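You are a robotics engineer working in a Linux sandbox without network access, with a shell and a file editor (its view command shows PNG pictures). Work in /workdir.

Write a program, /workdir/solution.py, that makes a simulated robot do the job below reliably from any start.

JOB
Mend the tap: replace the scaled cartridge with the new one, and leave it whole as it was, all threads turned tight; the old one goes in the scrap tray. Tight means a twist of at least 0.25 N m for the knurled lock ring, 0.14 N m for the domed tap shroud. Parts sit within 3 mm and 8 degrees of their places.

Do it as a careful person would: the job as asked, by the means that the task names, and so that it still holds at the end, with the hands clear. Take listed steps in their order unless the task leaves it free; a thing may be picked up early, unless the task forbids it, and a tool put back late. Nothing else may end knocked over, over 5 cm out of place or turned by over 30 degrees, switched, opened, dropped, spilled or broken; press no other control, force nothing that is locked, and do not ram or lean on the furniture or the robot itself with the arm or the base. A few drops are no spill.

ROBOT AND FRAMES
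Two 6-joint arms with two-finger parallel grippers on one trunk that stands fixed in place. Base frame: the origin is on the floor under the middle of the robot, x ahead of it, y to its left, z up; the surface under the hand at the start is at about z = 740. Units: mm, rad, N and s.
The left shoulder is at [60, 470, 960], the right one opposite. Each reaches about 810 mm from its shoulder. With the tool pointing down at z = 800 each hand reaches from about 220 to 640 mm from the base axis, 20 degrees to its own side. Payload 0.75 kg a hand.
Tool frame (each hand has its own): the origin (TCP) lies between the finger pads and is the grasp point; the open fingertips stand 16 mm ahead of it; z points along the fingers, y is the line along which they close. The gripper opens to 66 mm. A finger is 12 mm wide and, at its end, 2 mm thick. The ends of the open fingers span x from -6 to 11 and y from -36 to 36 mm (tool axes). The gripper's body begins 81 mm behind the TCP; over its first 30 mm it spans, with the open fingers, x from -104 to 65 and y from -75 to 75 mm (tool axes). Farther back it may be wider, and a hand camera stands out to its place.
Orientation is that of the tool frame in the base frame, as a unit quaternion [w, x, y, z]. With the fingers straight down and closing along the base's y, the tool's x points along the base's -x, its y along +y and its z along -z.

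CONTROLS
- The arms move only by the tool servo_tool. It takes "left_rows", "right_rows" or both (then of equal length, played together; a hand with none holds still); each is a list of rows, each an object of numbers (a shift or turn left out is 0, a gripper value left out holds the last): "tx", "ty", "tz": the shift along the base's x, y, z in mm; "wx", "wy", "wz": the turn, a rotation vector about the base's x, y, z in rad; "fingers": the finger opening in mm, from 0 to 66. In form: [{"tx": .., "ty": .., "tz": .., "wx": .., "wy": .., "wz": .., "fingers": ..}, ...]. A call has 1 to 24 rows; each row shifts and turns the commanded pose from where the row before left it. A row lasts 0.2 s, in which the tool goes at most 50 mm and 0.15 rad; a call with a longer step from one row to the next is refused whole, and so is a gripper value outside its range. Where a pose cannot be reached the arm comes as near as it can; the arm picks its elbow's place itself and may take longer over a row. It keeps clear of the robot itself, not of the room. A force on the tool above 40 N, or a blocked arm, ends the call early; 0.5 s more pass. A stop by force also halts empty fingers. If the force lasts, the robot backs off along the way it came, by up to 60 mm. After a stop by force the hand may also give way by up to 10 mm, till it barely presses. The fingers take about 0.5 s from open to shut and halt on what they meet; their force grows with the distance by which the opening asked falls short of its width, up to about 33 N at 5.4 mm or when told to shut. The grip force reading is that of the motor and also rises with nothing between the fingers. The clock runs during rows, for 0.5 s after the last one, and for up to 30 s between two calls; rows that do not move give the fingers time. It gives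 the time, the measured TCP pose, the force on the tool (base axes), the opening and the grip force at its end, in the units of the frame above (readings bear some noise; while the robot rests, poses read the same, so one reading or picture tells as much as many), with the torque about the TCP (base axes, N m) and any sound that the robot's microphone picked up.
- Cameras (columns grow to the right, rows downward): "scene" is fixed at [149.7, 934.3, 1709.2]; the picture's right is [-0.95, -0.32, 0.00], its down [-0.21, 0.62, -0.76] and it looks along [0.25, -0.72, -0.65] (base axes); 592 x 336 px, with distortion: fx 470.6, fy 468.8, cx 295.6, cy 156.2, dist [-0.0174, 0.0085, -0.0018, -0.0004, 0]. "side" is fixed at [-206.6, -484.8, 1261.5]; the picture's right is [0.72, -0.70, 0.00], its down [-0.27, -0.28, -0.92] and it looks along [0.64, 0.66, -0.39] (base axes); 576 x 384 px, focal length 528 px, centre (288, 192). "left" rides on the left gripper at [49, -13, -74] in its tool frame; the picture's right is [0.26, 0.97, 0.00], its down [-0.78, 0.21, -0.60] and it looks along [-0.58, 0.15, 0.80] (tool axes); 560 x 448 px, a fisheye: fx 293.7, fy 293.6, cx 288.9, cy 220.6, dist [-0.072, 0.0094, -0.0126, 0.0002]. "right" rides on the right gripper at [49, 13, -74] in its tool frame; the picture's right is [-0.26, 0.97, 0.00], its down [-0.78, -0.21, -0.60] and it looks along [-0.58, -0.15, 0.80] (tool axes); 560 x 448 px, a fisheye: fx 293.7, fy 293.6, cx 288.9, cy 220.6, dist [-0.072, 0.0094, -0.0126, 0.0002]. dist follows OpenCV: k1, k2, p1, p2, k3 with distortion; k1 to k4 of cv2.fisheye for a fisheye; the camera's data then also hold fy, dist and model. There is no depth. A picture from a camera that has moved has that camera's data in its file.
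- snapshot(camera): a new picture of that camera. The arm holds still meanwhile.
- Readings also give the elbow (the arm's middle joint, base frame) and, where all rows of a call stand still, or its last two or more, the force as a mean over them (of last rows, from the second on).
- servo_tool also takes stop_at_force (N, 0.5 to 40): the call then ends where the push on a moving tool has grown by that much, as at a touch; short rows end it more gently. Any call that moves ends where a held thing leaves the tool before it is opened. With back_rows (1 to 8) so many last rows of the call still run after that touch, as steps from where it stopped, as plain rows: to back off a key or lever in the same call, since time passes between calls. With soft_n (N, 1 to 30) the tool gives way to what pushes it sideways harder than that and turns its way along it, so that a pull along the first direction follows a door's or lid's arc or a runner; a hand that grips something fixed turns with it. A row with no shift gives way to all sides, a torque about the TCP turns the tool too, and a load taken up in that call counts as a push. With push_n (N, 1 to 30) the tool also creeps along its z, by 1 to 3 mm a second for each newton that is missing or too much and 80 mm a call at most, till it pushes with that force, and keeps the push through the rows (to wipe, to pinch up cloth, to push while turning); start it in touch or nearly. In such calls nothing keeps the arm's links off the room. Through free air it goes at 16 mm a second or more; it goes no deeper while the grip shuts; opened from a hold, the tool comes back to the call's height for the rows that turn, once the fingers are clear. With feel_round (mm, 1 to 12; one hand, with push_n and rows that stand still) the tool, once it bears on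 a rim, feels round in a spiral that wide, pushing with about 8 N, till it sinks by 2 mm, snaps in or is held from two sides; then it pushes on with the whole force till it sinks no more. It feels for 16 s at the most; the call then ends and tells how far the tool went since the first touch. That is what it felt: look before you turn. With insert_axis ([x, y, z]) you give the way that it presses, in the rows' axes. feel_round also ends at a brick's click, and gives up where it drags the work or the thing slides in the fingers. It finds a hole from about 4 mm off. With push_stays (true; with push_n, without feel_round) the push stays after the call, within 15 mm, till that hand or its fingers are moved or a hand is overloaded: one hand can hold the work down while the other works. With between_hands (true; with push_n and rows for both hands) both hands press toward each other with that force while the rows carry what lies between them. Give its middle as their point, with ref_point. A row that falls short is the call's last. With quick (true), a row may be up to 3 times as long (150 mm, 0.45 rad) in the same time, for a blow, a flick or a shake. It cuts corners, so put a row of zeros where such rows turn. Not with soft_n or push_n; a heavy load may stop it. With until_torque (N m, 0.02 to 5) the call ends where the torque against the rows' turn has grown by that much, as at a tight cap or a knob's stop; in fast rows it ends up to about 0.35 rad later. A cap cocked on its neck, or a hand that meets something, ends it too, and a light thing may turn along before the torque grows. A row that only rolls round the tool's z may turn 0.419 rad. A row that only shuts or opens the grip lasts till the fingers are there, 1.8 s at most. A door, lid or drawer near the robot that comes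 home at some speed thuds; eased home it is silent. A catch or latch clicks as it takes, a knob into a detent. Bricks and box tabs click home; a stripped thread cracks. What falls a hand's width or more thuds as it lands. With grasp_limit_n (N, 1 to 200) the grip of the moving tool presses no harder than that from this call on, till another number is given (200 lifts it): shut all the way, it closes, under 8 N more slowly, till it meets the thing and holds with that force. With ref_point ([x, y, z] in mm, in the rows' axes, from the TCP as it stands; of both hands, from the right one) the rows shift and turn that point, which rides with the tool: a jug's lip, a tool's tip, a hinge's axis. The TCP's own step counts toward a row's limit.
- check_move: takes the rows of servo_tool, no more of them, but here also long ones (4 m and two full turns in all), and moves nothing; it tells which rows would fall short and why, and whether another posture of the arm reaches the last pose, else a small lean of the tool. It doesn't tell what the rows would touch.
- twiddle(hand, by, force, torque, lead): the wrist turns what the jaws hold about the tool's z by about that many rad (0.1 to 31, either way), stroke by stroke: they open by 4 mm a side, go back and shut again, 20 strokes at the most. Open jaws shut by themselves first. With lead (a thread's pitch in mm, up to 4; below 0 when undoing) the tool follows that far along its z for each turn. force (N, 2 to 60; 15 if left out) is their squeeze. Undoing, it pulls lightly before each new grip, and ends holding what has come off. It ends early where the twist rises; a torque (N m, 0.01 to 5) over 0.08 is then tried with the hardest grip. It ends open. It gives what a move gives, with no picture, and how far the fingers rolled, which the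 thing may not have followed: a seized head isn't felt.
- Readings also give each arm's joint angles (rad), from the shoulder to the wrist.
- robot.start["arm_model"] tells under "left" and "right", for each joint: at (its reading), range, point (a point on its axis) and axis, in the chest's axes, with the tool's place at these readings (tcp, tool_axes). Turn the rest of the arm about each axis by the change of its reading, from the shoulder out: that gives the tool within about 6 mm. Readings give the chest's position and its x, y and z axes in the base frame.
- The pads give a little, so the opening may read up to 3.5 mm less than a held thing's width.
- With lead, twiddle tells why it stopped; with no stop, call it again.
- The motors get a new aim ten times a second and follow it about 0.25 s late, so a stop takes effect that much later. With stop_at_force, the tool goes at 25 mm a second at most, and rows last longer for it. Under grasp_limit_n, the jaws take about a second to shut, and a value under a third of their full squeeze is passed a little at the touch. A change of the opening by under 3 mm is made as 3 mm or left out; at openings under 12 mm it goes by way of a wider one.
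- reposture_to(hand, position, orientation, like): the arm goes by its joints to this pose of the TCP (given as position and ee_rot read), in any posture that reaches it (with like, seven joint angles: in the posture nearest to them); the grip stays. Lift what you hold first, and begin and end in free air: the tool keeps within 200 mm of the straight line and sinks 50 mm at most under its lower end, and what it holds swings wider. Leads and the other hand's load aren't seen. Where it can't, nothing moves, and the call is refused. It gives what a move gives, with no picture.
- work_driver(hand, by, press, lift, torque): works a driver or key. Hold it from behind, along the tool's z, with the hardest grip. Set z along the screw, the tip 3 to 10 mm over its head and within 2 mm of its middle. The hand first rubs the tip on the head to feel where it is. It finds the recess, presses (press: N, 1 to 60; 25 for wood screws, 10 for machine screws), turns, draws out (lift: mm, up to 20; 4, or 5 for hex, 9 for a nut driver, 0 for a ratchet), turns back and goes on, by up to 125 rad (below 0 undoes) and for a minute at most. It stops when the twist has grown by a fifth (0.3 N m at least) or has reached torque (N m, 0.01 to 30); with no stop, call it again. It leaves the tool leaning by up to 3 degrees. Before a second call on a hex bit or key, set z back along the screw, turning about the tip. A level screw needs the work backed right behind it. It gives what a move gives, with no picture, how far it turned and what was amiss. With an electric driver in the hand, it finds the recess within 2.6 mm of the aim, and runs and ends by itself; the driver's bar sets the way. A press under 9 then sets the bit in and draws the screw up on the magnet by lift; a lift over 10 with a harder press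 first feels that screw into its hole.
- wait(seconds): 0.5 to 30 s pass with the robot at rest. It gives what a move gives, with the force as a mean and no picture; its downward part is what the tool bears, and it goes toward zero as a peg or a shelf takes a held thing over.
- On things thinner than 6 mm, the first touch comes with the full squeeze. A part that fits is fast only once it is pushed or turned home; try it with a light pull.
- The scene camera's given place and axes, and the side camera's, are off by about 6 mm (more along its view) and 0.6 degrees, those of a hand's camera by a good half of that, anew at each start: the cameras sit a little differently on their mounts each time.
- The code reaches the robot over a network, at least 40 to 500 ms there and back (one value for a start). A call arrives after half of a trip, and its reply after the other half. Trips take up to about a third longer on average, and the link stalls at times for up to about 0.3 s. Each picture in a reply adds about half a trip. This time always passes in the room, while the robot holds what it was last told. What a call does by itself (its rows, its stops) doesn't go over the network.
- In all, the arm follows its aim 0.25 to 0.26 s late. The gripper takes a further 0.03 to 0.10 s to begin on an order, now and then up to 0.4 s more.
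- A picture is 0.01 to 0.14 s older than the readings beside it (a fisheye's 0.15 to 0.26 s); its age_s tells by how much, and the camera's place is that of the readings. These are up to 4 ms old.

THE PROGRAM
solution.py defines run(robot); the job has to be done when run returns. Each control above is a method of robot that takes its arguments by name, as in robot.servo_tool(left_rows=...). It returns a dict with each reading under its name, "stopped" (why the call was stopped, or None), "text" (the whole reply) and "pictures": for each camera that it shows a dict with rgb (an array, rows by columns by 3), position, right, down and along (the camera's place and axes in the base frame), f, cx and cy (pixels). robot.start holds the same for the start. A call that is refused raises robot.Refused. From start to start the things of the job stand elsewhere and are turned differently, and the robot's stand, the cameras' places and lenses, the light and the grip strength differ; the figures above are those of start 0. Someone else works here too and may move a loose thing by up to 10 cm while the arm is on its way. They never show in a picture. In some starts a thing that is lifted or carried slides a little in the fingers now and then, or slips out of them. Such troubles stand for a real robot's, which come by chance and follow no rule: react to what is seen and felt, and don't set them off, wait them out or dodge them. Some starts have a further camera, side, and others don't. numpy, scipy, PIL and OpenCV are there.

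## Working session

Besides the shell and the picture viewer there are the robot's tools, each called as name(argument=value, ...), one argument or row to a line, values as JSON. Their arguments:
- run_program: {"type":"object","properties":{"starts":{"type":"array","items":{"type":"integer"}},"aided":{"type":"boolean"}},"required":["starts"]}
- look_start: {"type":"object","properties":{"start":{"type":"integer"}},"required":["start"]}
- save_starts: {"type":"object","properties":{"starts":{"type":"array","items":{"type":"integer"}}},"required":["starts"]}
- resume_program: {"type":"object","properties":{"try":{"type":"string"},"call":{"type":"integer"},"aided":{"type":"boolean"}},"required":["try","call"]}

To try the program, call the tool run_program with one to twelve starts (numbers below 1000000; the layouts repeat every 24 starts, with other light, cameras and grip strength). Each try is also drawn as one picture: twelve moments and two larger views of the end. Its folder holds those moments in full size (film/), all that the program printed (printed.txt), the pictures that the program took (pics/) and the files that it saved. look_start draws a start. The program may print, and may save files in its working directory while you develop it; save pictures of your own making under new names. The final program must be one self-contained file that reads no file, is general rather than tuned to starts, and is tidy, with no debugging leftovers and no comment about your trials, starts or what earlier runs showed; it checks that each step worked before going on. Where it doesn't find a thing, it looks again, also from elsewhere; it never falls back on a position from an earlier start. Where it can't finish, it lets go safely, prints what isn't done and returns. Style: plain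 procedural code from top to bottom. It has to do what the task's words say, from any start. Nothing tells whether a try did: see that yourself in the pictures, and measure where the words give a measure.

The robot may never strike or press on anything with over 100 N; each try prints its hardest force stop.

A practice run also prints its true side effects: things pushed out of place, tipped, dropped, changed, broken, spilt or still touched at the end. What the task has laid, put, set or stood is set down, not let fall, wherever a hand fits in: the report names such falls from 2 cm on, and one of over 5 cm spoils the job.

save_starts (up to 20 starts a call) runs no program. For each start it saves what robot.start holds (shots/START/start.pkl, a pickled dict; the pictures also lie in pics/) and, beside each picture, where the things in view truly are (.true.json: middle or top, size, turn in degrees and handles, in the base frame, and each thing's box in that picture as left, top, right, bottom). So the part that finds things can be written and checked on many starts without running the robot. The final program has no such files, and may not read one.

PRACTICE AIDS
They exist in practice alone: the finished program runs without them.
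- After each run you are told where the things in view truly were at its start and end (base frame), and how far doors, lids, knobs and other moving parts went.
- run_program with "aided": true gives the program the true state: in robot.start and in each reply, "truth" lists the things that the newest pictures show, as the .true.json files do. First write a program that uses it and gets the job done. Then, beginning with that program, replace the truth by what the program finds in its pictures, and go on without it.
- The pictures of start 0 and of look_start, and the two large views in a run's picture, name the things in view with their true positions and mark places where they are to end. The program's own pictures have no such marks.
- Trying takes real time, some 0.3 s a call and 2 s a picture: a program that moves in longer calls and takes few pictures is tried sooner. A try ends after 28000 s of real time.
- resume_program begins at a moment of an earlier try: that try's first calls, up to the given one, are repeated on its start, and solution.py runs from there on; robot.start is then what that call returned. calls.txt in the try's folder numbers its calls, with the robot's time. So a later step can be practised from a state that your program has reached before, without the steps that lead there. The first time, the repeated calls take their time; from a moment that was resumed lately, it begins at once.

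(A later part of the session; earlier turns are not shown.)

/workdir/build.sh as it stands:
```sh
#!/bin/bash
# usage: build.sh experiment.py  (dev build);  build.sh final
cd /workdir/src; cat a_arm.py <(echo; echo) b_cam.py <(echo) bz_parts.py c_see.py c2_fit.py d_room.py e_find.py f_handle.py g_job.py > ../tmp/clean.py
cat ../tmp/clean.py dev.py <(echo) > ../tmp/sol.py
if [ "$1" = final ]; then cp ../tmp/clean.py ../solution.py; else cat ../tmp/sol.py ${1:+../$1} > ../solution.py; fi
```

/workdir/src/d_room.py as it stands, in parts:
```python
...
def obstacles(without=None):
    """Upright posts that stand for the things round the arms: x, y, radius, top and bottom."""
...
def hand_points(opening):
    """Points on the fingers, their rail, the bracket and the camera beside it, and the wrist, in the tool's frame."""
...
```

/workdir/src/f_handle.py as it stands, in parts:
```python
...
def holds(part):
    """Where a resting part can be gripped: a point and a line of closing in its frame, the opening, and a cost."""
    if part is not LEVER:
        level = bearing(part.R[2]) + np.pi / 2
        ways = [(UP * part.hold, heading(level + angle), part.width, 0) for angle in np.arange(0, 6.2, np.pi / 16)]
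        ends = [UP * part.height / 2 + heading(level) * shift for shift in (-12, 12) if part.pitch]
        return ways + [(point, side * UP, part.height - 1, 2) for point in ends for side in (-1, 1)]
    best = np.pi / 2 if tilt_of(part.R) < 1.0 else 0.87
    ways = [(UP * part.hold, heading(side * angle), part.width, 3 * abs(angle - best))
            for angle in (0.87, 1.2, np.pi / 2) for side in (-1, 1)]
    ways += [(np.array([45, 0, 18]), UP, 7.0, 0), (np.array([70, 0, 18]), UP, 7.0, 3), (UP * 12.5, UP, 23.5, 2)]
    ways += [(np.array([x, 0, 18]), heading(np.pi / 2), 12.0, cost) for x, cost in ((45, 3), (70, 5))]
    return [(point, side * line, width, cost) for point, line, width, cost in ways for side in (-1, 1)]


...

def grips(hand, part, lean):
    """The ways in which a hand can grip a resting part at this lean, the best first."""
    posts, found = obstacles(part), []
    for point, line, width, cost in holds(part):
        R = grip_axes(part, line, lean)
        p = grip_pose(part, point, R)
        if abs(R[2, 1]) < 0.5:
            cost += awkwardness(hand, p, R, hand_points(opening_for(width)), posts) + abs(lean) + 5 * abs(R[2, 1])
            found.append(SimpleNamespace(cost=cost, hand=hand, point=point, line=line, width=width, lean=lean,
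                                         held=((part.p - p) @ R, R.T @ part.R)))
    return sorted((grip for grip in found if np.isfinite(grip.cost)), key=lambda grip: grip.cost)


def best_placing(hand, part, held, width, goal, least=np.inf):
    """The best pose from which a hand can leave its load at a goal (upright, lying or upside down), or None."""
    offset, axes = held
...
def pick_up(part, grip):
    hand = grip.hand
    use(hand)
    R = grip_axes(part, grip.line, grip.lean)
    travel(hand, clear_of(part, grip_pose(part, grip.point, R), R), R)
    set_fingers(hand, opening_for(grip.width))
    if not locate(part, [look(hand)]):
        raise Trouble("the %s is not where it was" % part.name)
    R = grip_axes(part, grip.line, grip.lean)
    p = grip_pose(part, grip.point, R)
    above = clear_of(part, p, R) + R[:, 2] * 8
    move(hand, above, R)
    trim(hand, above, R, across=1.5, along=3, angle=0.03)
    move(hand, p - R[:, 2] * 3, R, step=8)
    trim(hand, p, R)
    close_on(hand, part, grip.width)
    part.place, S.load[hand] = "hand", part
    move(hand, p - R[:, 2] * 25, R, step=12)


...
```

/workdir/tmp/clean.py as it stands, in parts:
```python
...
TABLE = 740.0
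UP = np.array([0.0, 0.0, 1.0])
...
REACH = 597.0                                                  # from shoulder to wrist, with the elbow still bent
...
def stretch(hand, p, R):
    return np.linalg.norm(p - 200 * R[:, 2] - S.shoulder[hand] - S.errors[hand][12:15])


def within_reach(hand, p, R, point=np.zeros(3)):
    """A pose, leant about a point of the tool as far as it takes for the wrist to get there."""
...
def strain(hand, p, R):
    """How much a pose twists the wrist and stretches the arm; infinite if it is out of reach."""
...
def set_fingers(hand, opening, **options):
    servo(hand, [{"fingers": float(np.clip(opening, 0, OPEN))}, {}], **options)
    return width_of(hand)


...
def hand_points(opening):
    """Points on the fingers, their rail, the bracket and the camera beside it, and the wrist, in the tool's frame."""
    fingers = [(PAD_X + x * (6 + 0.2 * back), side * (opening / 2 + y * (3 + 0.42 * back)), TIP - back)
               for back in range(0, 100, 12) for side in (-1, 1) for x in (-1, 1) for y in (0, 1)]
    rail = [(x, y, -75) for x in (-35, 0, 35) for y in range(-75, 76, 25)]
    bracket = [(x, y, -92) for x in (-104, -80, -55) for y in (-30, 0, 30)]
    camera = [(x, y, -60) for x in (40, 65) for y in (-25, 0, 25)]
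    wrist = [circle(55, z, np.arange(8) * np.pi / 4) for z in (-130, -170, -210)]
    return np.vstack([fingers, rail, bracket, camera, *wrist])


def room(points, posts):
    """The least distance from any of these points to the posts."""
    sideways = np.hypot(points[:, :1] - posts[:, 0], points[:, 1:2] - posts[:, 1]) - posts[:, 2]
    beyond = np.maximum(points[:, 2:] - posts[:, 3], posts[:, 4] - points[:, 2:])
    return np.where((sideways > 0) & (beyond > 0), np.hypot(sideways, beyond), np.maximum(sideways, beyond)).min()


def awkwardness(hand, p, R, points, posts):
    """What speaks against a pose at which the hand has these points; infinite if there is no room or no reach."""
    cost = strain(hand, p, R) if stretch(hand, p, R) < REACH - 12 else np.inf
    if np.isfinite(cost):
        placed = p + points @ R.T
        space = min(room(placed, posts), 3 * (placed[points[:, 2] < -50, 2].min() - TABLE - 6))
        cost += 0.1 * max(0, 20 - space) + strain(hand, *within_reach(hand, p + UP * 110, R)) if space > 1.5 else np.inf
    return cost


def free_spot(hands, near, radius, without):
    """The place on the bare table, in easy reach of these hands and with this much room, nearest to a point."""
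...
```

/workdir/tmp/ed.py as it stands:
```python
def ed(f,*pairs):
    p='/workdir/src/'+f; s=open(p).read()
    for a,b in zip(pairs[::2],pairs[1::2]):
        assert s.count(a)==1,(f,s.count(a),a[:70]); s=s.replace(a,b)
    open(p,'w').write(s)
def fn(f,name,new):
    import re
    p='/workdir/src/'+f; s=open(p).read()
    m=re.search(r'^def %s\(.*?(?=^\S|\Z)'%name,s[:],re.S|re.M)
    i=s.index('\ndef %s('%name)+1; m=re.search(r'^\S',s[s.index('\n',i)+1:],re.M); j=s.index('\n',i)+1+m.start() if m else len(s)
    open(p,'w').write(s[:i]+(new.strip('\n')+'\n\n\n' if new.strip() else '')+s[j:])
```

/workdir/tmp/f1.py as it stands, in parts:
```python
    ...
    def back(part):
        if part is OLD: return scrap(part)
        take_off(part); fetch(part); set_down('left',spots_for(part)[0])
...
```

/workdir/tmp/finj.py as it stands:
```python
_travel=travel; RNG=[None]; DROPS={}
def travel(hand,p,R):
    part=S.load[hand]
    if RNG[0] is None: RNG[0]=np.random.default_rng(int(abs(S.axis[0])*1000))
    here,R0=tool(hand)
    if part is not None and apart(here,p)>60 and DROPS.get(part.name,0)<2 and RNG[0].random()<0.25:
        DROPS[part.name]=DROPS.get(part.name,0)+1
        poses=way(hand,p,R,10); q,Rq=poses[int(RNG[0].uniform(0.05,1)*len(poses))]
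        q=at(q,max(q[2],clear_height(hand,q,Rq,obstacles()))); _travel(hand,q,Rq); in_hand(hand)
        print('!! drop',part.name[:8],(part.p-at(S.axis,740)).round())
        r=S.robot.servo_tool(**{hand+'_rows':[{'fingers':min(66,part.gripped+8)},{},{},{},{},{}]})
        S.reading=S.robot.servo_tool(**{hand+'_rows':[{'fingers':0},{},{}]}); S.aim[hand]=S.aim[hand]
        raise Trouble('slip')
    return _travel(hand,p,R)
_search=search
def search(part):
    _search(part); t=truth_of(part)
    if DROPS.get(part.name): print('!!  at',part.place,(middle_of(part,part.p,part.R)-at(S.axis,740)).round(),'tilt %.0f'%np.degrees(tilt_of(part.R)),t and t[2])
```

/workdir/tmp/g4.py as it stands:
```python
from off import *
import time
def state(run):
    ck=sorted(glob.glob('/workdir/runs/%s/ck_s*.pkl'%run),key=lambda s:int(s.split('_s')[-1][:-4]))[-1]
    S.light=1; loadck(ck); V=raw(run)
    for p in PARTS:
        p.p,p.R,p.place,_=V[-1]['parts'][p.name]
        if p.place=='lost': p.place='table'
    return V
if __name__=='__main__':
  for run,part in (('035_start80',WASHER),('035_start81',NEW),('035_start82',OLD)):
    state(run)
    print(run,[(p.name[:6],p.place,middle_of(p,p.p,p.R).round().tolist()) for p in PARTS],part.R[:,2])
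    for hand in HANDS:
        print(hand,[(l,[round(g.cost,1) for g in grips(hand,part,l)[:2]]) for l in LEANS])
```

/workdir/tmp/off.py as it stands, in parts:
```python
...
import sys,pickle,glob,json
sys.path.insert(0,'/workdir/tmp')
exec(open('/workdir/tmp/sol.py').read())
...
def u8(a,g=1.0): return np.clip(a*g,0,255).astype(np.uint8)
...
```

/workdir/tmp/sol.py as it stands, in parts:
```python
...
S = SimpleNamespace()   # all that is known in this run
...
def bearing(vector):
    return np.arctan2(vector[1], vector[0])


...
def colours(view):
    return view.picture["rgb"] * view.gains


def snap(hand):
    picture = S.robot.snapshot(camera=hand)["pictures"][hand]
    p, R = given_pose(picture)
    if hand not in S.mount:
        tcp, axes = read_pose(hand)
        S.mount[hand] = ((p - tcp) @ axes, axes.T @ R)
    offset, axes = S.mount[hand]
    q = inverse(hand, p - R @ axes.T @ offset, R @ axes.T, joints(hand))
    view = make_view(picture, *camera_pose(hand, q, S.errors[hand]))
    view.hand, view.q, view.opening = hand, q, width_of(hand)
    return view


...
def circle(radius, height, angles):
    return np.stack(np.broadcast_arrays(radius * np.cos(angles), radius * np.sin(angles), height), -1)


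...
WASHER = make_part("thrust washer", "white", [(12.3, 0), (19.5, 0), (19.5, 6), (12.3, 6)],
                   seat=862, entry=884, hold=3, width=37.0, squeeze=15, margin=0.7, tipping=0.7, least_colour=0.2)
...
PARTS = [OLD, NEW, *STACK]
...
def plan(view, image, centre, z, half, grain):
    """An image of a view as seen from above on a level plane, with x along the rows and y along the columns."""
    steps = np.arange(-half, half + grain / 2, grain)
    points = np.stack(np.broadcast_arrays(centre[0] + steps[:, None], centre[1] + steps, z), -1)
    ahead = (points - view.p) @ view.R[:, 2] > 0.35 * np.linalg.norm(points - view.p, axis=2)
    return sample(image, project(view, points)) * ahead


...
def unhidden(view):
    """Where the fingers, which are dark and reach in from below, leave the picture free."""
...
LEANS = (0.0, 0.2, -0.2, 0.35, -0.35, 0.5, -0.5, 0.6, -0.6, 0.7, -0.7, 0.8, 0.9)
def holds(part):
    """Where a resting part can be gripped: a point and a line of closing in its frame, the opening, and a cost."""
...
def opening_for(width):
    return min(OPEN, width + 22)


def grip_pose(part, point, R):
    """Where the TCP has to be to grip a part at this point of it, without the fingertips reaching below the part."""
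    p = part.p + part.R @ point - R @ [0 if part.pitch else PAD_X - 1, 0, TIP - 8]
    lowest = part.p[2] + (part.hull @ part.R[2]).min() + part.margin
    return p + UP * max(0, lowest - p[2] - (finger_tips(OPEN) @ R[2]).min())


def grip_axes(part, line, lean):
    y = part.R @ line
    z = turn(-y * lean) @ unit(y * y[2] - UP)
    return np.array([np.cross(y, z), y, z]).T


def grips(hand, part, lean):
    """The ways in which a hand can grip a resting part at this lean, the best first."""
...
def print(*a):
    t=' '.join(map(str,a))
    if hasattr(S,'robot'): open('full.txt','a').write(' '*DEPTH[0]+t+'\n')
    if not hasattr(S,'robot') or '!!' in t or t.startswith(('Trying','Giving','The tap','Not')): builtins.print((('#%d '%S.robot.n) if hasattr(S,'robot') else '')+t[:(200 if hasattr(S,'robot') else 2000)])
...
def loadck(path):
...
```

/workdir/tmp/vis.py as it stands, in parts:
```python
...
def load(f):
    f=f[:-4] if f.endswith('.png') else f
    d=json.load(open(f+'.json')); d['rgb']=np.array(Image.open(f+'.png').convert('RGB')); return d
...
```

```bash
cd /workdir && cut -c1-260 runs/041_start87/full.txt; cat tmp/pl.py; python3 tmp/pl.py 041_start87 266 280 | cut -c1-220
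```

```text
search(shroud) #151
 found_near(shroud, [214 464]) #173
  fit found_near shroud v8 OK e 0.48 c 0.49 mid [202.5 460.5 766.1] tilt 90.5 moved [-238.2  284.3 -189.1] | true d [-0.3 -0.  -0.1] tilt 90
CK s1 183
ferry(shroud) #183
 carry(shroud, [[380. 300. 740.] [350.   0. 740.]]) #183
  pick_up(shroud, left lean -0.50 cost 4.0) #183
   fit locate shroud v9 OK e 0.50 c 0.60 mid [202.6 460.7 765.6] tilt 90.4 moved [ 0.1  0.1 -0.5] | true d [-0.4 -0.1  0.4] tilt 90
      ~#199 stopped in row 2 (left hand): the held thing left the tool; the commanded pose is now the measured one
Trying again: the part slipped out of the fingers.
free_hand(left) #199
search(shroud) #203
 found_near(shroud, [203. 461. 766.]) #203
  fit found_near shroud v12 OK e 0.44 c 0.48 mid [218.2 481.6 763.5] tilt 179.5 moved [15.6 21.  -2. ] | true d [-0.7 -0.2 -0.5] tilt 180
ferry(shroud) #215
 carry(shroud, [[380. 300. 740.] [350.   0. 740.]]) #215
  pick_up(shroud, left lean -0.70 cost 0.7) #215
   fit locate shroud v13 OK e 0.51 c 0.55 mid [218.3 481.6 763.8] tilt 179.8 moved [ 0.2 -0.   0.3] | true d [-0.9 -0.2 -0.8] tilt 180
  set_down(left, [380. 300. 740.]) #226
   fit see_load shroud v14 OK e 0.48 c 0.54 mid [380.4 298.4 790.4] tilt 90.0 moved [-0.3 -1.5 -1.4] | true d [ 1.1  2.3 -0.4] tilt 90
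   search(shroud) #238
    found_near(shroud, [381. 299. 767.]) #238
     fit found_near shroud v17 OK e 0.44 c 0.69 mid [391.  295.5 767.8] tilt 88.9 moved [10. -4.  1.] | true d [ 0.5  1.  -0.8] tilt 90
ferry(shroud) #249
 carry(shroud, [[380. 300. 740.] [350.   0. 740.]]) #249
  pick_up(shroud, left lean 0.90 cost 1.8) #249
   fit locate shroud v18 OK e 0.58 c 0.60 mid [390.6 294.3 767.5] tilt 90.0 moved [-0.3 -1.2 -0.2] | true d [ 0.9  2.2 -0.5] tilt 90
  set_down(left, [380. 300. 740.]) #263
   fit see_load shroud v19 OK e 0.54 c 0.55 mid [379.7 300.7 788.1] tilt 0.5 moved [ 0.  -0.9 -0.9] | true d [-0.1 -0.  -1.1] tilt 1
      ~#275 stopped in row 7 (left hand): the force on the tool passed its limit at 40 N (the readings are from after the stop); the commanded pose is now the measured one
Trying again: the left arm was stopped on its way.
free_hand(left) #275
    ~#279 stopped in row 5 (left hand): the force on the tool passed its limit at 53 N (the readings are from after the stop); the commanded pose is now the measured one
search(shroud) #279
 found_near(shroud, [382. 300. 765.]) #279
  fit found_near shroud v22 OK e 0.64 c 0.51 mid [382.7 299.9 763.6] tilt 0.0 moved [ 1.2  0.  -0.9] | true d [-0.2 -0.2  0.4] tilt 0
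pick_up(shroud, left lean 0.00 cost 0.0) #291
 fit locate shroud v23 OK e 0.61 c 0.43 mid [382.7 300.  763.6] tilt 0.0 moved [-0.   0.1  0. ] | true d [-0.1 -0.4  0.4] tilt 0
free_hand(left) #302
 set_down(left, [380. 300. 740.]) #303
  fit see_load shroud v24 OK e 0.46 c 0.26 mid [376.7 300.8 785.2] tilt 0.7 moved [ 0.4 -0.1  0.4] | true d [-0.2 -0.1 -0.2] tilt 1
  fit locate shroud v25 OK e 0.63 c 0.46 mid [383.4 299.1 763.6] tilt 0.0 moved [0.5 0.1 0. ] | true d [ 0.1 -0.5  0.4] tilt 0
cpu 42 calls 318 views 26 mem 267
import pickle,sys,numpy as np
L=pickle.load(open('/workdir/runs/%s/log.pkl'%sys.argv[1],'rb')); a,b=int(sys.argv[2]),int(sys.argv[3]); h=sys.argv[4] if len(sys.argv)>4 else 'left'
for n,name,k,r in L:
    if a<=n<=b:
        rows=k.get(h+'_rows',[]); tot=np.sum([[w.get(x,0) for x in('tx','ty','tz','wx','wy','wz')] for w in rows],0).round(2) if rows else ''
        ex=' | '.join(l for l in r['text'].split('\n') if not l.startswith(('time','left_','right_','chest','left joints','right joints','truth')))[:260]
        print(n,name,len(rows),tot,{x:y for x,y in k.items() if 'rows' not in x},r.get('time'),r.get(h+'_position'),'F',r.get(h+'_ft_force'),'M',r.get(h+'_moment'),r.get(h+'_grip_width'),r.get(h+'_gripper_force'),ex)
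266 servo_tool 6 [ 5.100e-01 -4.000e-02 -7.796e+01 -0.000e+00  2.000e-02 -0.000e+00] {} 483.7 [387.4, 307.8, 787.2] F [-9.5, 2.7, 1.8] M [0.12, 0.09, 0.07] 51.6 32.6 
267 servo_tool 1 [0 0 0 0 0 0] {} 484.5 [387.9, 307.8, 787.1] F [-9.3, 3.0, 2.3] M [0.13, 0.05, 0.03] 51.6 33.2 
268 snapshot 0  {'camera': 'left'} None None F None M None None None taken
269 servo_tool 4 [-3.200e-01 -4.230e+00 -1.359e+01  0.000e+00  1.000e-02 -2.100e-01] {} 487.2 [388.0, 305.7, 773.4] F [-9.5, 4.8, 2.3] M [0.04, 0.01, 0.13] 51.6 33.1 
270 servo_tool 2 [-3.81  2.76 -2.38  0.01  0.    0.01] {} 488.2 [389.0, 305.3, 772.3] F [3.2, -0.6, 1.0] M [-0.03, 0.13, -0.06] 51.6 33.6 
271 servo_tool 7 [ 6.29  1.05 -9.89 -0.01 -0.01  0.  ] {} 490.2 [390.4, 305.8, 764.1] F [-9.2, 4.1, 7.8] M [0.0, 0.02, 0.0] 51.6 32.7 
272 servo_tool 5 [-7.87 -1.41 -4.02  0.01  0.02 -0.  ] {} 491.8 [390.4, 305.8, 764.0] F [3.5, -1.1, 11.2] M [-0.17, 0.38, -0.03] 51.6 32.9 
273 servo_tool 3 [ 7.82e+00 -5.10e-01  1.08e+01 -1.00e-02 -2.00e-02 -0.00e+00] {} 493.0 [391.5, 305.2, 765.3] F [-5.3, 2.2, -0.5] M [0.04, -0.09, 0.04] 51.6 33.2 
274 servo_tool 2 [0 0 0 0 0 0] {} 494.2 [391.7, 305.2, 765.4] F [-6.1, 2.3, -0.2] M [-0.02, -0.13, 0.07] 65.5 0.0 
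275 servo_tool 7 [ 3.61e+01 -8.22e+00  4.43e+01  1.00e-02 -0.00e+00  2.00e-02] {} 496.2 [404.7, 303.8, 793.3] F [8.2, -3.1, -2.0] M [0.02, 0.11, -0.03] 65.5 0.0 stops so far: 1, the hardest at 40 N | stopped in row 7 (le
276 servo_tool 3 [0. 0. 0. 0. 0. 0.] {} 497.4 [404.6, 303.9, 793.2] F [7.7, -2.4, -2.4] M [0.02, 0.11, 0.01] 65.5 0.1 stops so far: 1, the hardest at 40 N
277 servo_tool 3 [-0.1   0.1  -0.11  0.    0.    0.  ] {} 498.6 [404.3, 303.4, 792.9] F [8.1, -3.7, -2.0] M [0.13, 0.1, -0.03] 65.5 0.0 stops so far: 1, the hardest at 40 N
278 servo_tool 2 [0 0 0 0 0 0] {} 499.6 [404.2, 303.4, 792.9] F [8.0, -4.0, -1.8] M [0.09, 0.13, -0.04] 65.5 0.1 stops so far: 1, the hardest at 40 N
279 servo_tool 8 [ 4.601e+01 -1.301e+01  4.863e+01  1.000e-02  0.000e+00  2.000e-02] {} 501.4 [402.9, 307.4, 802.1] F [0.7, 0.8, -2.6] M [-0.09, -0.2, -0.01] 65.5 0.1 stops so far: 2, the hardest at 53 N | stopped in row
280 servo_tool 2 [0 0 0 0 0 0] {} 502.4 [402.7, 307.5, 813.0] F [-10.3, 4.6, 1.7] M [-0.03, -0.11, -0.02] 65.5 0.1 stops so far: 2, the hardest at 53 N
```

View /workdir/runs/041_start87/film.png

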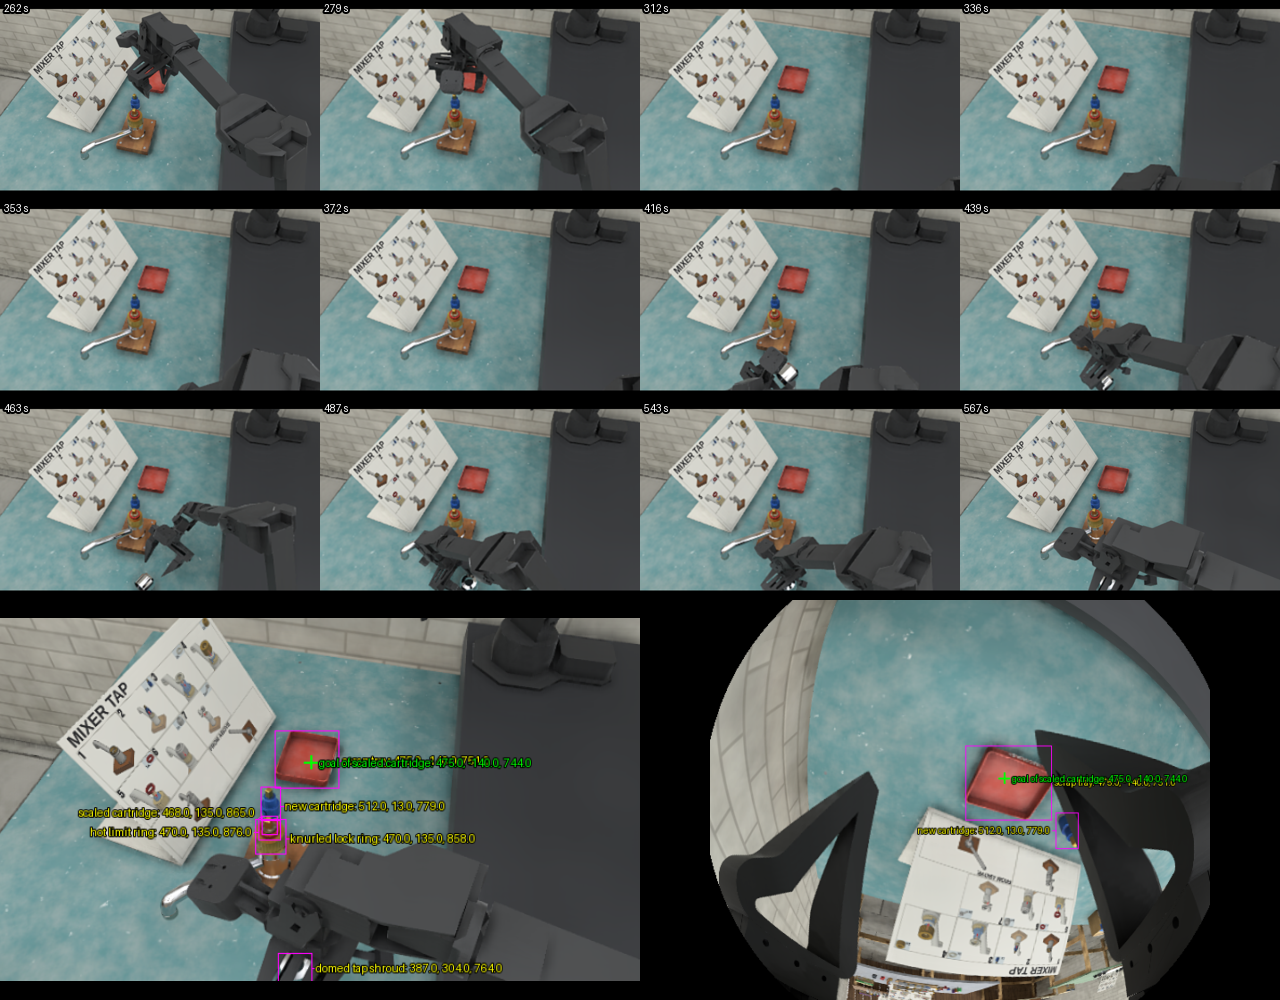

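```bash
cd /workdir/tmp && python3 - <<'EOF'
from ed import *
ed('f_handle.py','part.height - 1, 2) for point in ends','part.height - 1, 6) for point in ends')
ed('d_room.py','''[(x, y, -92) for x in (-104, -80, -55) for y in (-30, 0, 30)]''','''[(x, y, z) for x in (-104, -80, -55) for y in (-30, 0, 30) for z in (-92, -116, -140)]''')
fn('d_room.py','awkwardness','''
def awkwardness(hand, p, R, points, posts):
    """What speaks against a pose of a hand with these points; infinite without reach or room, also to draw back."""
    cost = strain(hand, p, R) if stretch(hand, p, R) < REACH - 12 else np.inf
    if np.isfinite(cost):
        body = points[points[:, 2] < -50]
        placed = p + np.vstack([points, body - UP * 25, body - UP * 50]) @ R.T
        space = min(room(placed, posts), 3 * ((p + body @ R.T)[:, 2].min() - TABLE - 6))
        cost += 0.1 * max(0, 20 - space) + strain(hand, *within_reach(hand, p + UP * 110, R)) if space > 1.5 else np.inf
    return cost
''')
fn('d_room.py','room','''
def room(points, posts):
    """The least distance from any of these points to the posts, as far as it is of interest."""
    low, high = points.min(0) - FAR, points.max(0) + FAR
    posts = posts[np.all((posts[:, :2] > low[:2]) & (posts[:, :2] < high[:2]), 1)]
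    sideways = np.hypot(points[:, :1] - posts[:, 0], points[:, 1:2] - posts[:, 1]) - posts[:, 2]
    beyond = np.maximum(points[:, 2:] - posts[:, 3], posts[:, 4] - points[:, 2:])
    return np.where((sideways > 0) & (beyond > 0), np.hypot(sideways, beyond), np.maximum(sideways, beyond)).min(initial=FAR)
''')
EOF
git -C /workdir status >/dev/null 2>&1; python3 - <<'EOF'
import sys; sys.path.insert(0,'/workdir/tmp')
from ed import *
fn('d_room.py','room','''
def room(points, posts):
    """The least distance from any of these points to the posts."""
    sideways = np.hypot(points[:, :1] - posts[:, 0], points[:, 1:2] - posts[:, 1]) - posts[:, 2]
    beyond = np.maximum(points[:, 2:] - posts[:, 3], posts[:, 4] - points[:, 2:])
    return np.where((sideways > 0) & (beyond > 0), np.hypot(sideways, beyond), np.maximum(sideways, beyond)).min()
''')
ed('d_room.py','''        space = min(room(placed, posts), 3 *''','''        near = posts[np.all((posts[:, :2] > placed.min(0)[:2] - 55) & (posts[:, :2] < placed.max(0)[:2] + 55), 1)]
        space = min(room(placed, near), 3 *''','''np.maximum(sideways, beyond)).min()''','''np.maximum(sideways, beyond)).min(initial=999)''')
EOF
cd /workdir && ./build.sh && awk 'length>120' tmp/clean.py; cd tmp; python3 g4.py | cut -c1-330
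```

```text
    return np.where((sideways > 0) & (beyond > 0), np.hypot(sideways, beyond), np.maximum(sideways, beyond)).min(initial=999)
035_start80 [('scaled', 'table', [412.0, -58.0, 783.0]), ('new ca', 'tap', [461.0, 127.0, 865.0]), ('thrust', 'table', [494.0, 219.0, 743.0]), ('lock r', 'table', [545.0, 388.0, 754.0]), ('hot li', 'table', [351.0, 213.0, 744.0]), ('shroud', 'table', [381.0, 300.0, 764.0]), ('lever', 'table', [441.0, 417.0, 752.0])] [0. 0. 1.]
left [(0.0, []), (0.2, []), (-0.2, []), (0.35, []), (-0.35, []), (0.5, [np.float64(2.8)]), (-0.5, []), (0.6, [np.float64(3.1)]), (-0.6, []), (0.7, []), (-0.7, []), (0.8, []), (0.9, [])]
right [(0.0, []), (0.2, []), (-0.2, []), (0.35, []), (-0.35, []), (0.5, []), (-0.5, []), (0.6, []), (-0.6, []), (0.7, []), (-0.7, []), (0.8, []), (0.9, [])]
035_start81 [('scaled', 'table', [493.0, -125.0, 783.0]), ('new ca', 'table', [403.0, 305.0, 757.0]), ('thrust', 'table', [389.0, 161.0, 743.0]), ('lock r', 'table', [422.0, 344.0, 754.0]), ('hot li', 'table', [477.0, 361.0, 745.0]), ('shroud', 'table', [372.0, 339.0, 764.0]), ('lever', 'table', [441.0, 267.0, 752.0])] [ 0.98  0
left [(0.0, []), (0.2, []), (-0.2, []), (0.35, []), (-0.35, []), (0.5, []), (-0.5, []), (0.6, []), (-0.6, []), (0.7, []), (-0.7, []), (0.8, []), (0.9, [])]
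right [(0.0, []), (0.2, []), (-0.2, []), (0.35, []), (-0.35, []), (0.5, []), (-0.5, []), (0.6, []), (-0.6, []), (0.7, []), (-0.7, []), (0.8, []), (0.9, [])]
035_start82 [('scaled', 'table', [484.0, 10.0, 757.0]), ('new ca', 'table', [466.0, -22.0, 779.0]), ('thrust', 'table', [413.0, 253.0, 743.0]), ('lock r', 'table', [454.0, 380.0, 754.0]), ('hot li', 'table', [310.0, 220.0, 745.0]), ('shroud', 'table', [380.0, 300.0, 764.0]), ('lever', 'table', [453.0, 565.0, 752.0])] [ 0.93 -0.3
left [(0.0, []), (0.2, []), (-0.2, []), (0.35, []), (-0.35, []), (0.5, []), (-0.5, []), (0.6, []), (-0.6, []), (0.7, []), (-0.7, []), (0.8, []), (0.9, [])]
right [(0.0, []), (0.2, []), (-0.2, []), (0.35, []), (-0.35, []), (0.5, []), (-0.5, []), (0.6, []), (-0.6, []), (0.7, []), (-0.7, []), (0.8, []), (0.9, [])]
```

```bash
cd /workdir/tmp && python3 - <<'EOF'
from ed import *
ed('d_room.py','''    return np.where((sideways > 0) & (beyond > 0), np.hypot(sideways, beyond), np.maximum(sideways, beyond)).min(initial=999)
''','''    gaps = np.where((sideways > 0) & (beyond > 0), np.hypot(sideways, beyond), np.maximum(sideways, beyond))
    return gaps.min(initial=np.inf)
''')
EOF
cd .. && ./build.sh && cd tmp && cat > g10.py <<'EOF'
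from g4 import *
state('035_start80'); part=WASHER
for alone in (0,1):
  if alone:
    for p in PARTS:
        if p.place=='table' and p is not part: p.place='lost'
  posts=obstacles(part)
  for l in LEANS:
    res=[]
    for point,line,width,cost in holds(part):
        R=grip_axes(part,line,l); p=grip_pose(part,point,R); pts=hand_points(opening_for(width)); placed=p+pts@R.T
        if np.isfinite(strain('left',p,R)):
            rr=[room(q[None],posts) for q in placed]; k=np.argmin(rr); j=np.argmin([room(placed[k][None],q[None]) for q in posts])
            res.append((round(rr[k],1),round(bearing(line),2),pts[k].tolist(),posts[j].round().tolist(),round(placed[pts[:,2]<-50,2].min())))
    print(l,max(res),len(grips('left',part,l)))
EOF
python3 g10.py | sed 's/np.float64//g'
```

```text
0.0 ((-9.4), (-2.16), [-35.0, 50.0, -75.0], [556.0, 236.0, 14.0, 864.0, 0.0], 813) 0
0.2 ((-3.5), (-2.36), [-35.0, 75.0, -75.0], [566.0, 248.0, 14.0, 864.0, 0.0], 804) 0
-0.2 ((-5.2), (0.79), [11.4, 37.54, 4.0], [477.0, 181.0, 12.0, 768.0, 0.0], 808) 0
0.35 ((-2.4), (-2.36), [-5.4, -37.54, 4.0], [477.0, 181.0, 12.0, 768.0, 0.0], 793) 0
-0.35 ((-9.2), (0.59), [65.0, 0.0, -60.0], [517.0, 191.0, 14.0, 845.0, 0.0], 803) 0
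0.5 ((1.6), (-2.55), [-5.4, -37.54, 4.0], [462.0, 181.0, 12.0, 768.0, 0.0], 781) 1
-0.5 ((-4.4), (0.59), [65.0, -25.0, -60.0], [537.0, 214.0, 14.0, 855.0, 0.0], 787) 0
0.6 ((1.9), (-2.55), [-3.0, -32.5, 16.0], [477.0, 181.0, 12.0, 768.0, 0.0], 772) 1
-0.6 ((0.3), (0.59), [9.0, 32.5, 16.0], [477.0, 181.0, 12.0, 768.0, 0.0], 773) 0
0.7 ((-1.3), (-2.75), [-3.0, 32.5, 16.0], [537.0, 214.0, 14.0, 855.0, 0.0], 763) 0
-0.7 ((-2.6), (0.39), [9.0, -32.5, 16.0], [537.0, 214.0, 14.0, 855.0, 0.0], 758) 0
0.8 ((-4.6), (-2.95), [-3.0, 32.5, 16.0], [537.0, 214.0, 14.0, 855.0, 0.0], 753) 0
0.9 ((-4.6), (-2.95), [-3.0, 32.5, 16.0], [537.0, 214.0, 14.0, 855.0, 0.0], 744) 0
0.0 ((-9.4), (-2.16), [-35.0, 50.0, -75.0], [556.0, 236.0, 14.0, 864.0, 0.0], 813) 0
0.2 ((-3.5), (-2.36), [-35.0, 75.0, -75.0], [566.0, 248.0, 14.0, 864.0, 0.0], 804) 0
-0.2 ((-5.2), (0.79), [11.4, 37.54, 4.0], [477.0, 181.0, 12.0, 768.0, 0.0], 808) 0
0.35 ((-2.4), (-2.36), [-5.4, -37.54, 4.0], [477.0, 181.0, 12.0, 768.0, 0.0], 793) 0
-0.35 ((-9.2), (0.59), [65.0, 0.0, -60.0], [517.0, 191.0, 14.0, 845.0, 0.0], 803) 0
0.5 ((1.6), (-2.55), [-5.4, -37.54, 4.0], [462.0, 181.0, 12.0, 768.0, 0.0], 781) 1
-0.5 ((-4.4), (0.59), [65.0, -25.0, -60.0], [537.0, 214.0, 14.0, 855.0, 0.0], 787) 0
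0.6 ((1.9), (-2.55), [-3.0, -32.5, 16.0], [477.0, 181.0, 12.0, 768.0, 0.0], 772) 1
-0.6 ((0.3), (0.59), [9.0, 32.5, 16.0], [477.0, 181.0, 12.0, 768.0, 0.0], 773) 0
0.7 ((-1.3), (-2.75), [-3.0, 32.5, 16.0], [537.0, 214.0, 14.0, 855.0, 0.0], 763) 0
-0.7 ((-2.6), (0.39), [9.0, -32.5, 16.0], [537.0, 214.0, 14.0, 855.0, 0.0], 758) 0
0.8 ((-4.6), (-2.95), [-3.0, 32.5, 16.0], [537.0, 214.0, 14.0, 855.0, 0.0], 753) 0
0.9 ((-4.6), (-2.95), [-3.0, 32.5, 16.0], [537.0, 214.0, 14.0, 855.0, 0.0], 744) 0
```

```bash
cd /workdir/tmp && python3 - <<'EOF'
from ed import *
fn('f_handle.py','grips','''
def grips(hand, part, lean):
    """The ways in which a hand can grip a resting part at this lean, the best first. In tight spots it opens less."""
    posts, found = obstacles(part), []
    for point, line, width, cost in holds(part):
        R = grip_axes(part, line, lean)
        p = grip_pose(part, point, R)
        for opening, extra in ((opening_for(width), 0), (width + 11, 4)) if abs(R[2, 1]) < 0.5 else ():
            extra += awkwardness(hand, p, R, hand_points(opening), posts) + abs(lean) + 5 * abs(R[2, 1])
            if np.isfinite(extra):
                found.append(SimpleNamespace(cost=cost + extra, hand=hand, point=point, line=line, width=width,
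                                             opening=opening, lean=lean, held=((part.p - p) @ R, R.T @ part.R)))
                break
    return sorted(found, key=lambda grip: grip.cost)
''')
ed('f_handle.py','set_fingers(hand, opening_for(grip.width))','set_fingers(hand, grip.opening)')
EOF
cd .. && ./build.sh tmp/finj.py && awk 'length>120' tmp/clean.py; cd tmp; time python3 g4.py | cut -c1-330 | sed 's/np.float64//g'
```

```text
035_start80 [('scaled', 'table', [412.0, -58.0, 783.0]), ('new ca', 'tap', [461.0, 127.0, 865.0]), ('thrust', 'table', [494.0, 219.0, 743.0]), ('lock r', 'table', [545.0, 388.0, 754.0]), ('hot li', 'table', [351.0, 213.0, 744.0]), ('shroud', 'table', [381.0, 300.0, 764.0]), ('lever', 'table', [441.0, 417.0, 752.0])] [0. 0. 1.]
left [(0.0, []), (0.2, []), (-0.2, []), (0.35, []), (-0.35, []), (0.5, [(2.8)]), (-0.5, []), (0.6, [(3.1), (7.0)]), (-0.6, [(7.2)]), (0.7, [(7.3)]), (-0.7, []), (0.8, []), (0.9, [])]
right [(0.0, []), (0.2, []), (-0.2, []), (0.35, []), (-0.35, []), (0.5, []), (-0.5, []), (0.6, []), (-0.6, []), (0.7, []), (-0.7, []), (0.8, []), (0.9, [])]
035_start81 [('scaled', 'table', [493.0, -125.0, 783.0]), ('new ca', 'table', [403.0, 305.0, 757.0]), ('thrust', 'table', [389.0, 161.0, 743.0]), ('lock r', 'table', [422.0, 344.0, 754.0]), ('hot li', 'table', [477.0, 361.0, 745.0]), ('shroud', 'table', [372.0, 339.0, 764.0]), ('lever', 'table', [441.0, 267.0, 752.0])] [ 0.98  0
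left [(0.0, []), (0.2, []), (-0.2, []), (0.35, []), (-0.35, []), (0.5, []), (-0.5, []), (0.6, []), (-0.6, []), (0.7, []), (-0.7, []), (0.8, []), (0.9, [])]
right [(0.0, []), (0.2, []), (-0.2, []), (0.35, []), (-0.35, []), (0.5, []), (-0.5, []), (0.6, []), (-0.6, []), (0.7, []), (-0.7, []), (0.8, []), (0.9, [])]
035_start82 [('scaled', 'table', [484.0, 10.0, 757.0]), ('new ca', 'table', [466.0, -22.0, 779.0]), ('thrust', 'table', [413.0, 253.0, 743.0]), ('lock r', 'table', [454.0, 380.0, 754.0]), ('hot li', 'table', [310.0, 220.0, 745.0]), ('shroud', 'table', [380.0, 300.0, 764.0]), ('lever', 'table', [453.0, 565.0, 752.0])] [ 0.93 -0.3
left [(0.0, []), (0.2, []), (-0.2, []), (0.35, []), (-0.35, []), (0.5, []), (-0.5, []), (0.6, []), (-0.6, []), (0.7, []), (-0.7, []), (0.8, []), (0.9, [])]
right [(0.0, []), (0.2, []), (-0.2, []), (0.35, []), (-0.35, []), (0.5, []), (-0.5, []), (0.6, []), (-0.6, []), (0.7, []), (-0.7, []), (0.8, []), (0.9, [])]
real	0m6.564s
user	0m5.711s
sys	0m0.971s
```

```bash
cd /workdir && python3 - <<'EOF'
import json,glob
for n in range(40):
    T={}
    for f in glob.glob('shots/%d/pics/*.true.json'%n)+glob.glob('shots/%d/*.true.json'%n):
        d=json.load(open(f)); d=d if isinstance(d,list) else d.get('things',d)
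        for t in d: T[t['name']]=t
    if n==0: print(T.keys(),[t for k,t in T.items() if 'leaf' in k])
    g=lambda s:[(t.get('centre'),t.get('yaw')) for k,t in T.items() if s in k and 'centre' in t]
    print(n,g('new cart'),g('leaf'),g('tray'),g('spare'))
EOF
```

```text
dict_keys(['new cartridge', 'domed tap shroud', 'tap lever', 'scrap tray']) []
0 [([296.0, 102.0, 779.0], 90.0)] [] [([475.0, -140.0, 751.0], -90.0)] []
1 [([473.0, 24.0, 779.0], -79.0)] [] [([467.0, -95.0, 751.0], -177.0)] []
2 [([477.0, -20.0, 779.0], 154.0)] [([710.0, 14.0, 873.0], -104.0)] [([475.0, -140.0, 751.0], -90.0)] []
3 [([438.0, 13.0, 779.0], -158.0)] [] [([475.0, -140.0, 751.0], -90.0)] []
4 [([490.0, 20.0, 779.0], -128.0)] [] [([475.0, -140.0, 751.0], -90.0)] []
5 [([398.0, 183.0, 779.0], 13.0)] [] [([475.0, -140.0, 751.0], -90.0)] []
6 [([362.0, 103.0, 779.0], 105.0)] [] [([475.0, -140.0, 751.0], -90.0)] []
7 [([374.0, -59.0, 779.0], 123.0)] [] [([504.0, -6.0, 751.0], 11.0)] []
8 [([367.0, 128.0, 779.0], -164.0)] [] [([426.0, -50.0, 751.0], -122.0)] []
9 [([396.0, -23.0, 779.0], 143.0)] [] [([475.0, -140.0, 751.0], -90.0)] []
10 [([472.0, -16.0, 779.0], 69.0)] [([753.0, 118.0, 873.0], -79.0)] [([475.0, -140.0, 751.0], -90.0)] []
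11 [([325.0, 108.0, 779.0], -164.0)] [] [([475.0, -140.0, 751.0], -90.0)] []
12 [([328.0, 108.0, 779.0], -165.0)] [] [([475.0, -140.0, 751.0], -90.0)] []
13 [([528.0, 14.0, 779.0], 98.0)] [] [([475.0, -140.0, 751.0], -90.0)] []
14 [([448.0, 38.0, 779.0], -10.0)] [] [([525.0, -140.0, 751.0], -90.0)] []
15 [([512.0, 13.0, 779.0], 159.0)] [] [([475.0, -140.0, 751.0], -90.0)] []
16 [([412.0, 273.0, 779.0], -67.0)] [] [([475.0, -140.0, 751.0], -90.0)] []
17 [([421.0, 263.0, 779.0], -107.0)] [] [([525.0, -140.0, 751.0], -90.0)] []
18 [([309.0, 93.0, 779.0], 177.0)] [] [([508.0, -77.0, 751.0], 150.0)] []
19 [([593.0, -58.0, 779.0], 33.0)] [] [([475.0, -140.0, 751.0], -90.0)] []
20 [([317.0, 177.0, 779.0], 2.0)] [([675.0, 57.0, 873.0], -90.0)] [([475.0, -140.0, 751.0], -90.0)] []
21 [([449.0, 12.0, 779.0], 132.0)] [([723.0, -81.0, 873.0], -105.0)] [([475.0, -140.0, 751.0], -90.0)] []
22 [([366.0, 121.0, 779.0], 140.0)] [] [([529.0, -31.0, 751.0], -70.0)] []
23 [([453.0, 169.0, 779.0], 123.0)] [] [([526.0, -96.0, 751.0], -7.0)] []
24 [([296.0, 102.0, 779.0], 90.0)] [([697.0, 39.0, 873.0], -106.0)] [([475.0, -140.0, 751.0], -90.0)] []
25 [([473.0, 24.0, 779.0], -79.0)] [] [([467.0, -95.0, 751.0], -177.0)] []
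26 [([477.0, -20.0, 779.0], 154.0)] [] [([475.0, -140.0, 751.0], -90.0)] []
27 [([438.0, 13.0, 779.0], -158.0)] [] [([475.0, -140.0, 751.0], -90.0)] []
28 [([490.0, 20.0, 779.0], -128.0)] [] [([475.0, -140.0, 751.0], -90.0)] []
29 [([398.0, 183.0, 779.0], 13.0)] [] [([475.0, -140.0, 751.0], -90.0)] []
30 [([362.0, 103.0, 779.0], 105.0)] [] [([475.0, -140.0, 751.0], -90.0)] []
31 [([374.0, -59.0, 779.0], 123.0)] [] [([504.0, -6.0, 751.0], 10.0)] []
32 [([367.0, 128.0, 779.0], -164.0)] [] [([426.0, -50.0, 751.0], -122.0)] []
33 [([396.0, -23.0, 779.0], 143.0)] [] [([475.0, -140.0, 751.0], -90.0)] []
34 [([472.0, -16.0, 779.0], 69.0)] [([753.0, 118.0, 873.0], -79.0)] [([475.0, -140.0, 751.0], -90.0)] []
35 [([325.0, 108.0, 779.0], -164.0)] [] [([475.0, -140.0, 751.0], -90.0)] []
36 [([328.0, 108.0, 779.0], -165.0)] [([749.0, -65.0, 873.0], -99.0)] [([475.0, -140.0, 751.0], -90.0)] []
37 [([528.0, 14.0, 779.0], 98.0)] [] [([475.0, -140.0, 751.0], -90.0)] []
38 [([448.0, 37.0, 779.0], -10.0)] [] [([525.0, -140.0, 751.0], -90.0)] []
39 [([512.0, 13.0, 779.0], 159.0)] [([701.0, -60.0, 873.0], -98.0)] [([475.0, -140.0, 751.0], -90.0)] []
```

```bash
cd /workdir/tmp && cat > g11.py <<'EOF'
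from off import *
loadck('/workdir/runs/035_start80/ck_s0.pkl')
print(len(S.views),S.axis,S.yaw)
c=np.array([560,50]); half=400
def mos(z):
    num=0;den=1e-6
    for v in S.views:
        w=plan(v,unhidden(v),c,z,half,1.5); num=num+np.dstack([plan(v,colours(v)[...,k].astype(np.float32),c,z,half,1.5) for k in range(3)])*w[...,None]; den=den+w[...,None]
    return u8(num/den)[::-1,::-1].copy()
a=mos(740)
P=lambda x,y:(int((c[1]+half-y)/1.5),int((c[0]+half-x)/1.5))
m=np.array([676,-66])+S.axis-[470,135]
cv2.circle(a,P(*m),4,(255,0,255),-1)
for x in range(200,1000,100): cv2.putText(a,str(x),P(x,440),0,0.4,(255,255,0)); cv2.line(a,P(x,450),P(x,-350),(90,90,0))
ch=np.zeros_like(a); w=(S.chart[1]>0).astype(np.uint8)*255
for i in range(0,600):
    for j in range(0,980,1):
        if w[i,j]: 
            u=P(160+i,-380+j)
            if 0<=u[0]<a.shape[1]: ch[u[1],u[0]]=255
cv2.circle(ch,P(*m),4,(255,0,255),-1)
st=pickle.load(open('/workdir/shots/8/start.pkl','rb'))
Image.fromarray(np.hstack([a,ch,cv2.resize(st['pictures']['scene']['rgb'],(int(592*a.shape[0]/336*0.7),int(a.shape[0]*0.7)))[:,:][np.clip(np.arange(a.shape[0]),0,int(a.shape[0]*0.7)-1)]])).save('g1.png')
EOF
python3 g11.py; python3 - <<'EOF'
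import json,glob
for n in (2,20):
  for f in glob.glob('/workdir/shots/%d/**/*.true.json'%n,recursive=True):
    d=json.load(open(f)); d=d if isinstance(d,list) else d.get('things',d)
    for t in d:
        if 'leaf' in t['name']: print(t)
EOF
```

```text
18 [461.27 126.91] -0.014218511870596338
{'name': 'tap leaflet', 'centre': [710.0, 14.0, 873.0], 'size': [420.0, 193.0, 265.0], 'yaw': -104.0, 'tilt': 0, 'foot_top_z': [740.0, 1005.0], 'box': [114, 154, 294, 301]}
{'name': 'tap leaflet', 'centre': [710.0, 14.0, 873.0], 'size': [420.0, 193.0, 265.0], 'yaw': -104.0, 'tilt': 0, 'foot_top_z': [740.0, 1005.0], 'box': [45, 17, 282, 260]}
{'name': 'tap leaflet', 'centre': [710.0, 14.0, 873.0], 'size': [420.0, 193.0, 265.0], 'yaw': -104.0, 'tilt': 0, 'foot_top_z': [740.0, 1005.0], 'box': [261, 240, 509, 440]}
{'name': 'tap leaflet', 'centre': [710.0, 14.0, 873.0], 'size': [420.0, 193.0, 265.0], 'yaw': -104.0, 'tilt': 0, 'foot_top_z': [740.0, 1005.0], 'box': [69, 167, 275, 406]}
{'name': 'tap leaflet', 'centre': [675.0, 57.0, 873.0], 'size': [420.0, 193.0, 265.0], 'yaw': -90.0, 'tilt': 0, 'foot_top_z': [740.0, 1005.0], 'box': [0, 141, 177, 379]}
{'name': 'tap leaflet', 'centre': [675.0, 57.0, 873.0], 'size': [420.0, 193.0, 265.0], 'yaw': -90.0, 'tilt': 0, 'foot_top_z': [740.0, 1005.0], 'box': [56, 167, 335, 340]}
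{'name': 'tap leaflet', 'centre': [675.0, 57.0, 873.0], 'size': [420.0, 193.0, 265.0], 'yaw': -90.0, 'tilt': 0, 'foot_top_z': [740.0, 1005.0], 'box': [280, 216, 508, 394]}
{'name': 'tap leaflet', 'centre': [675.0, 57.0, 873.0], 'size': [420.0, 193.0, 265.0], 'yaw': -90.0, 'tilt': 0, 'foot_top_z': [740.0, 1005.0], 'box': [56, 145, 261, 419]}
```

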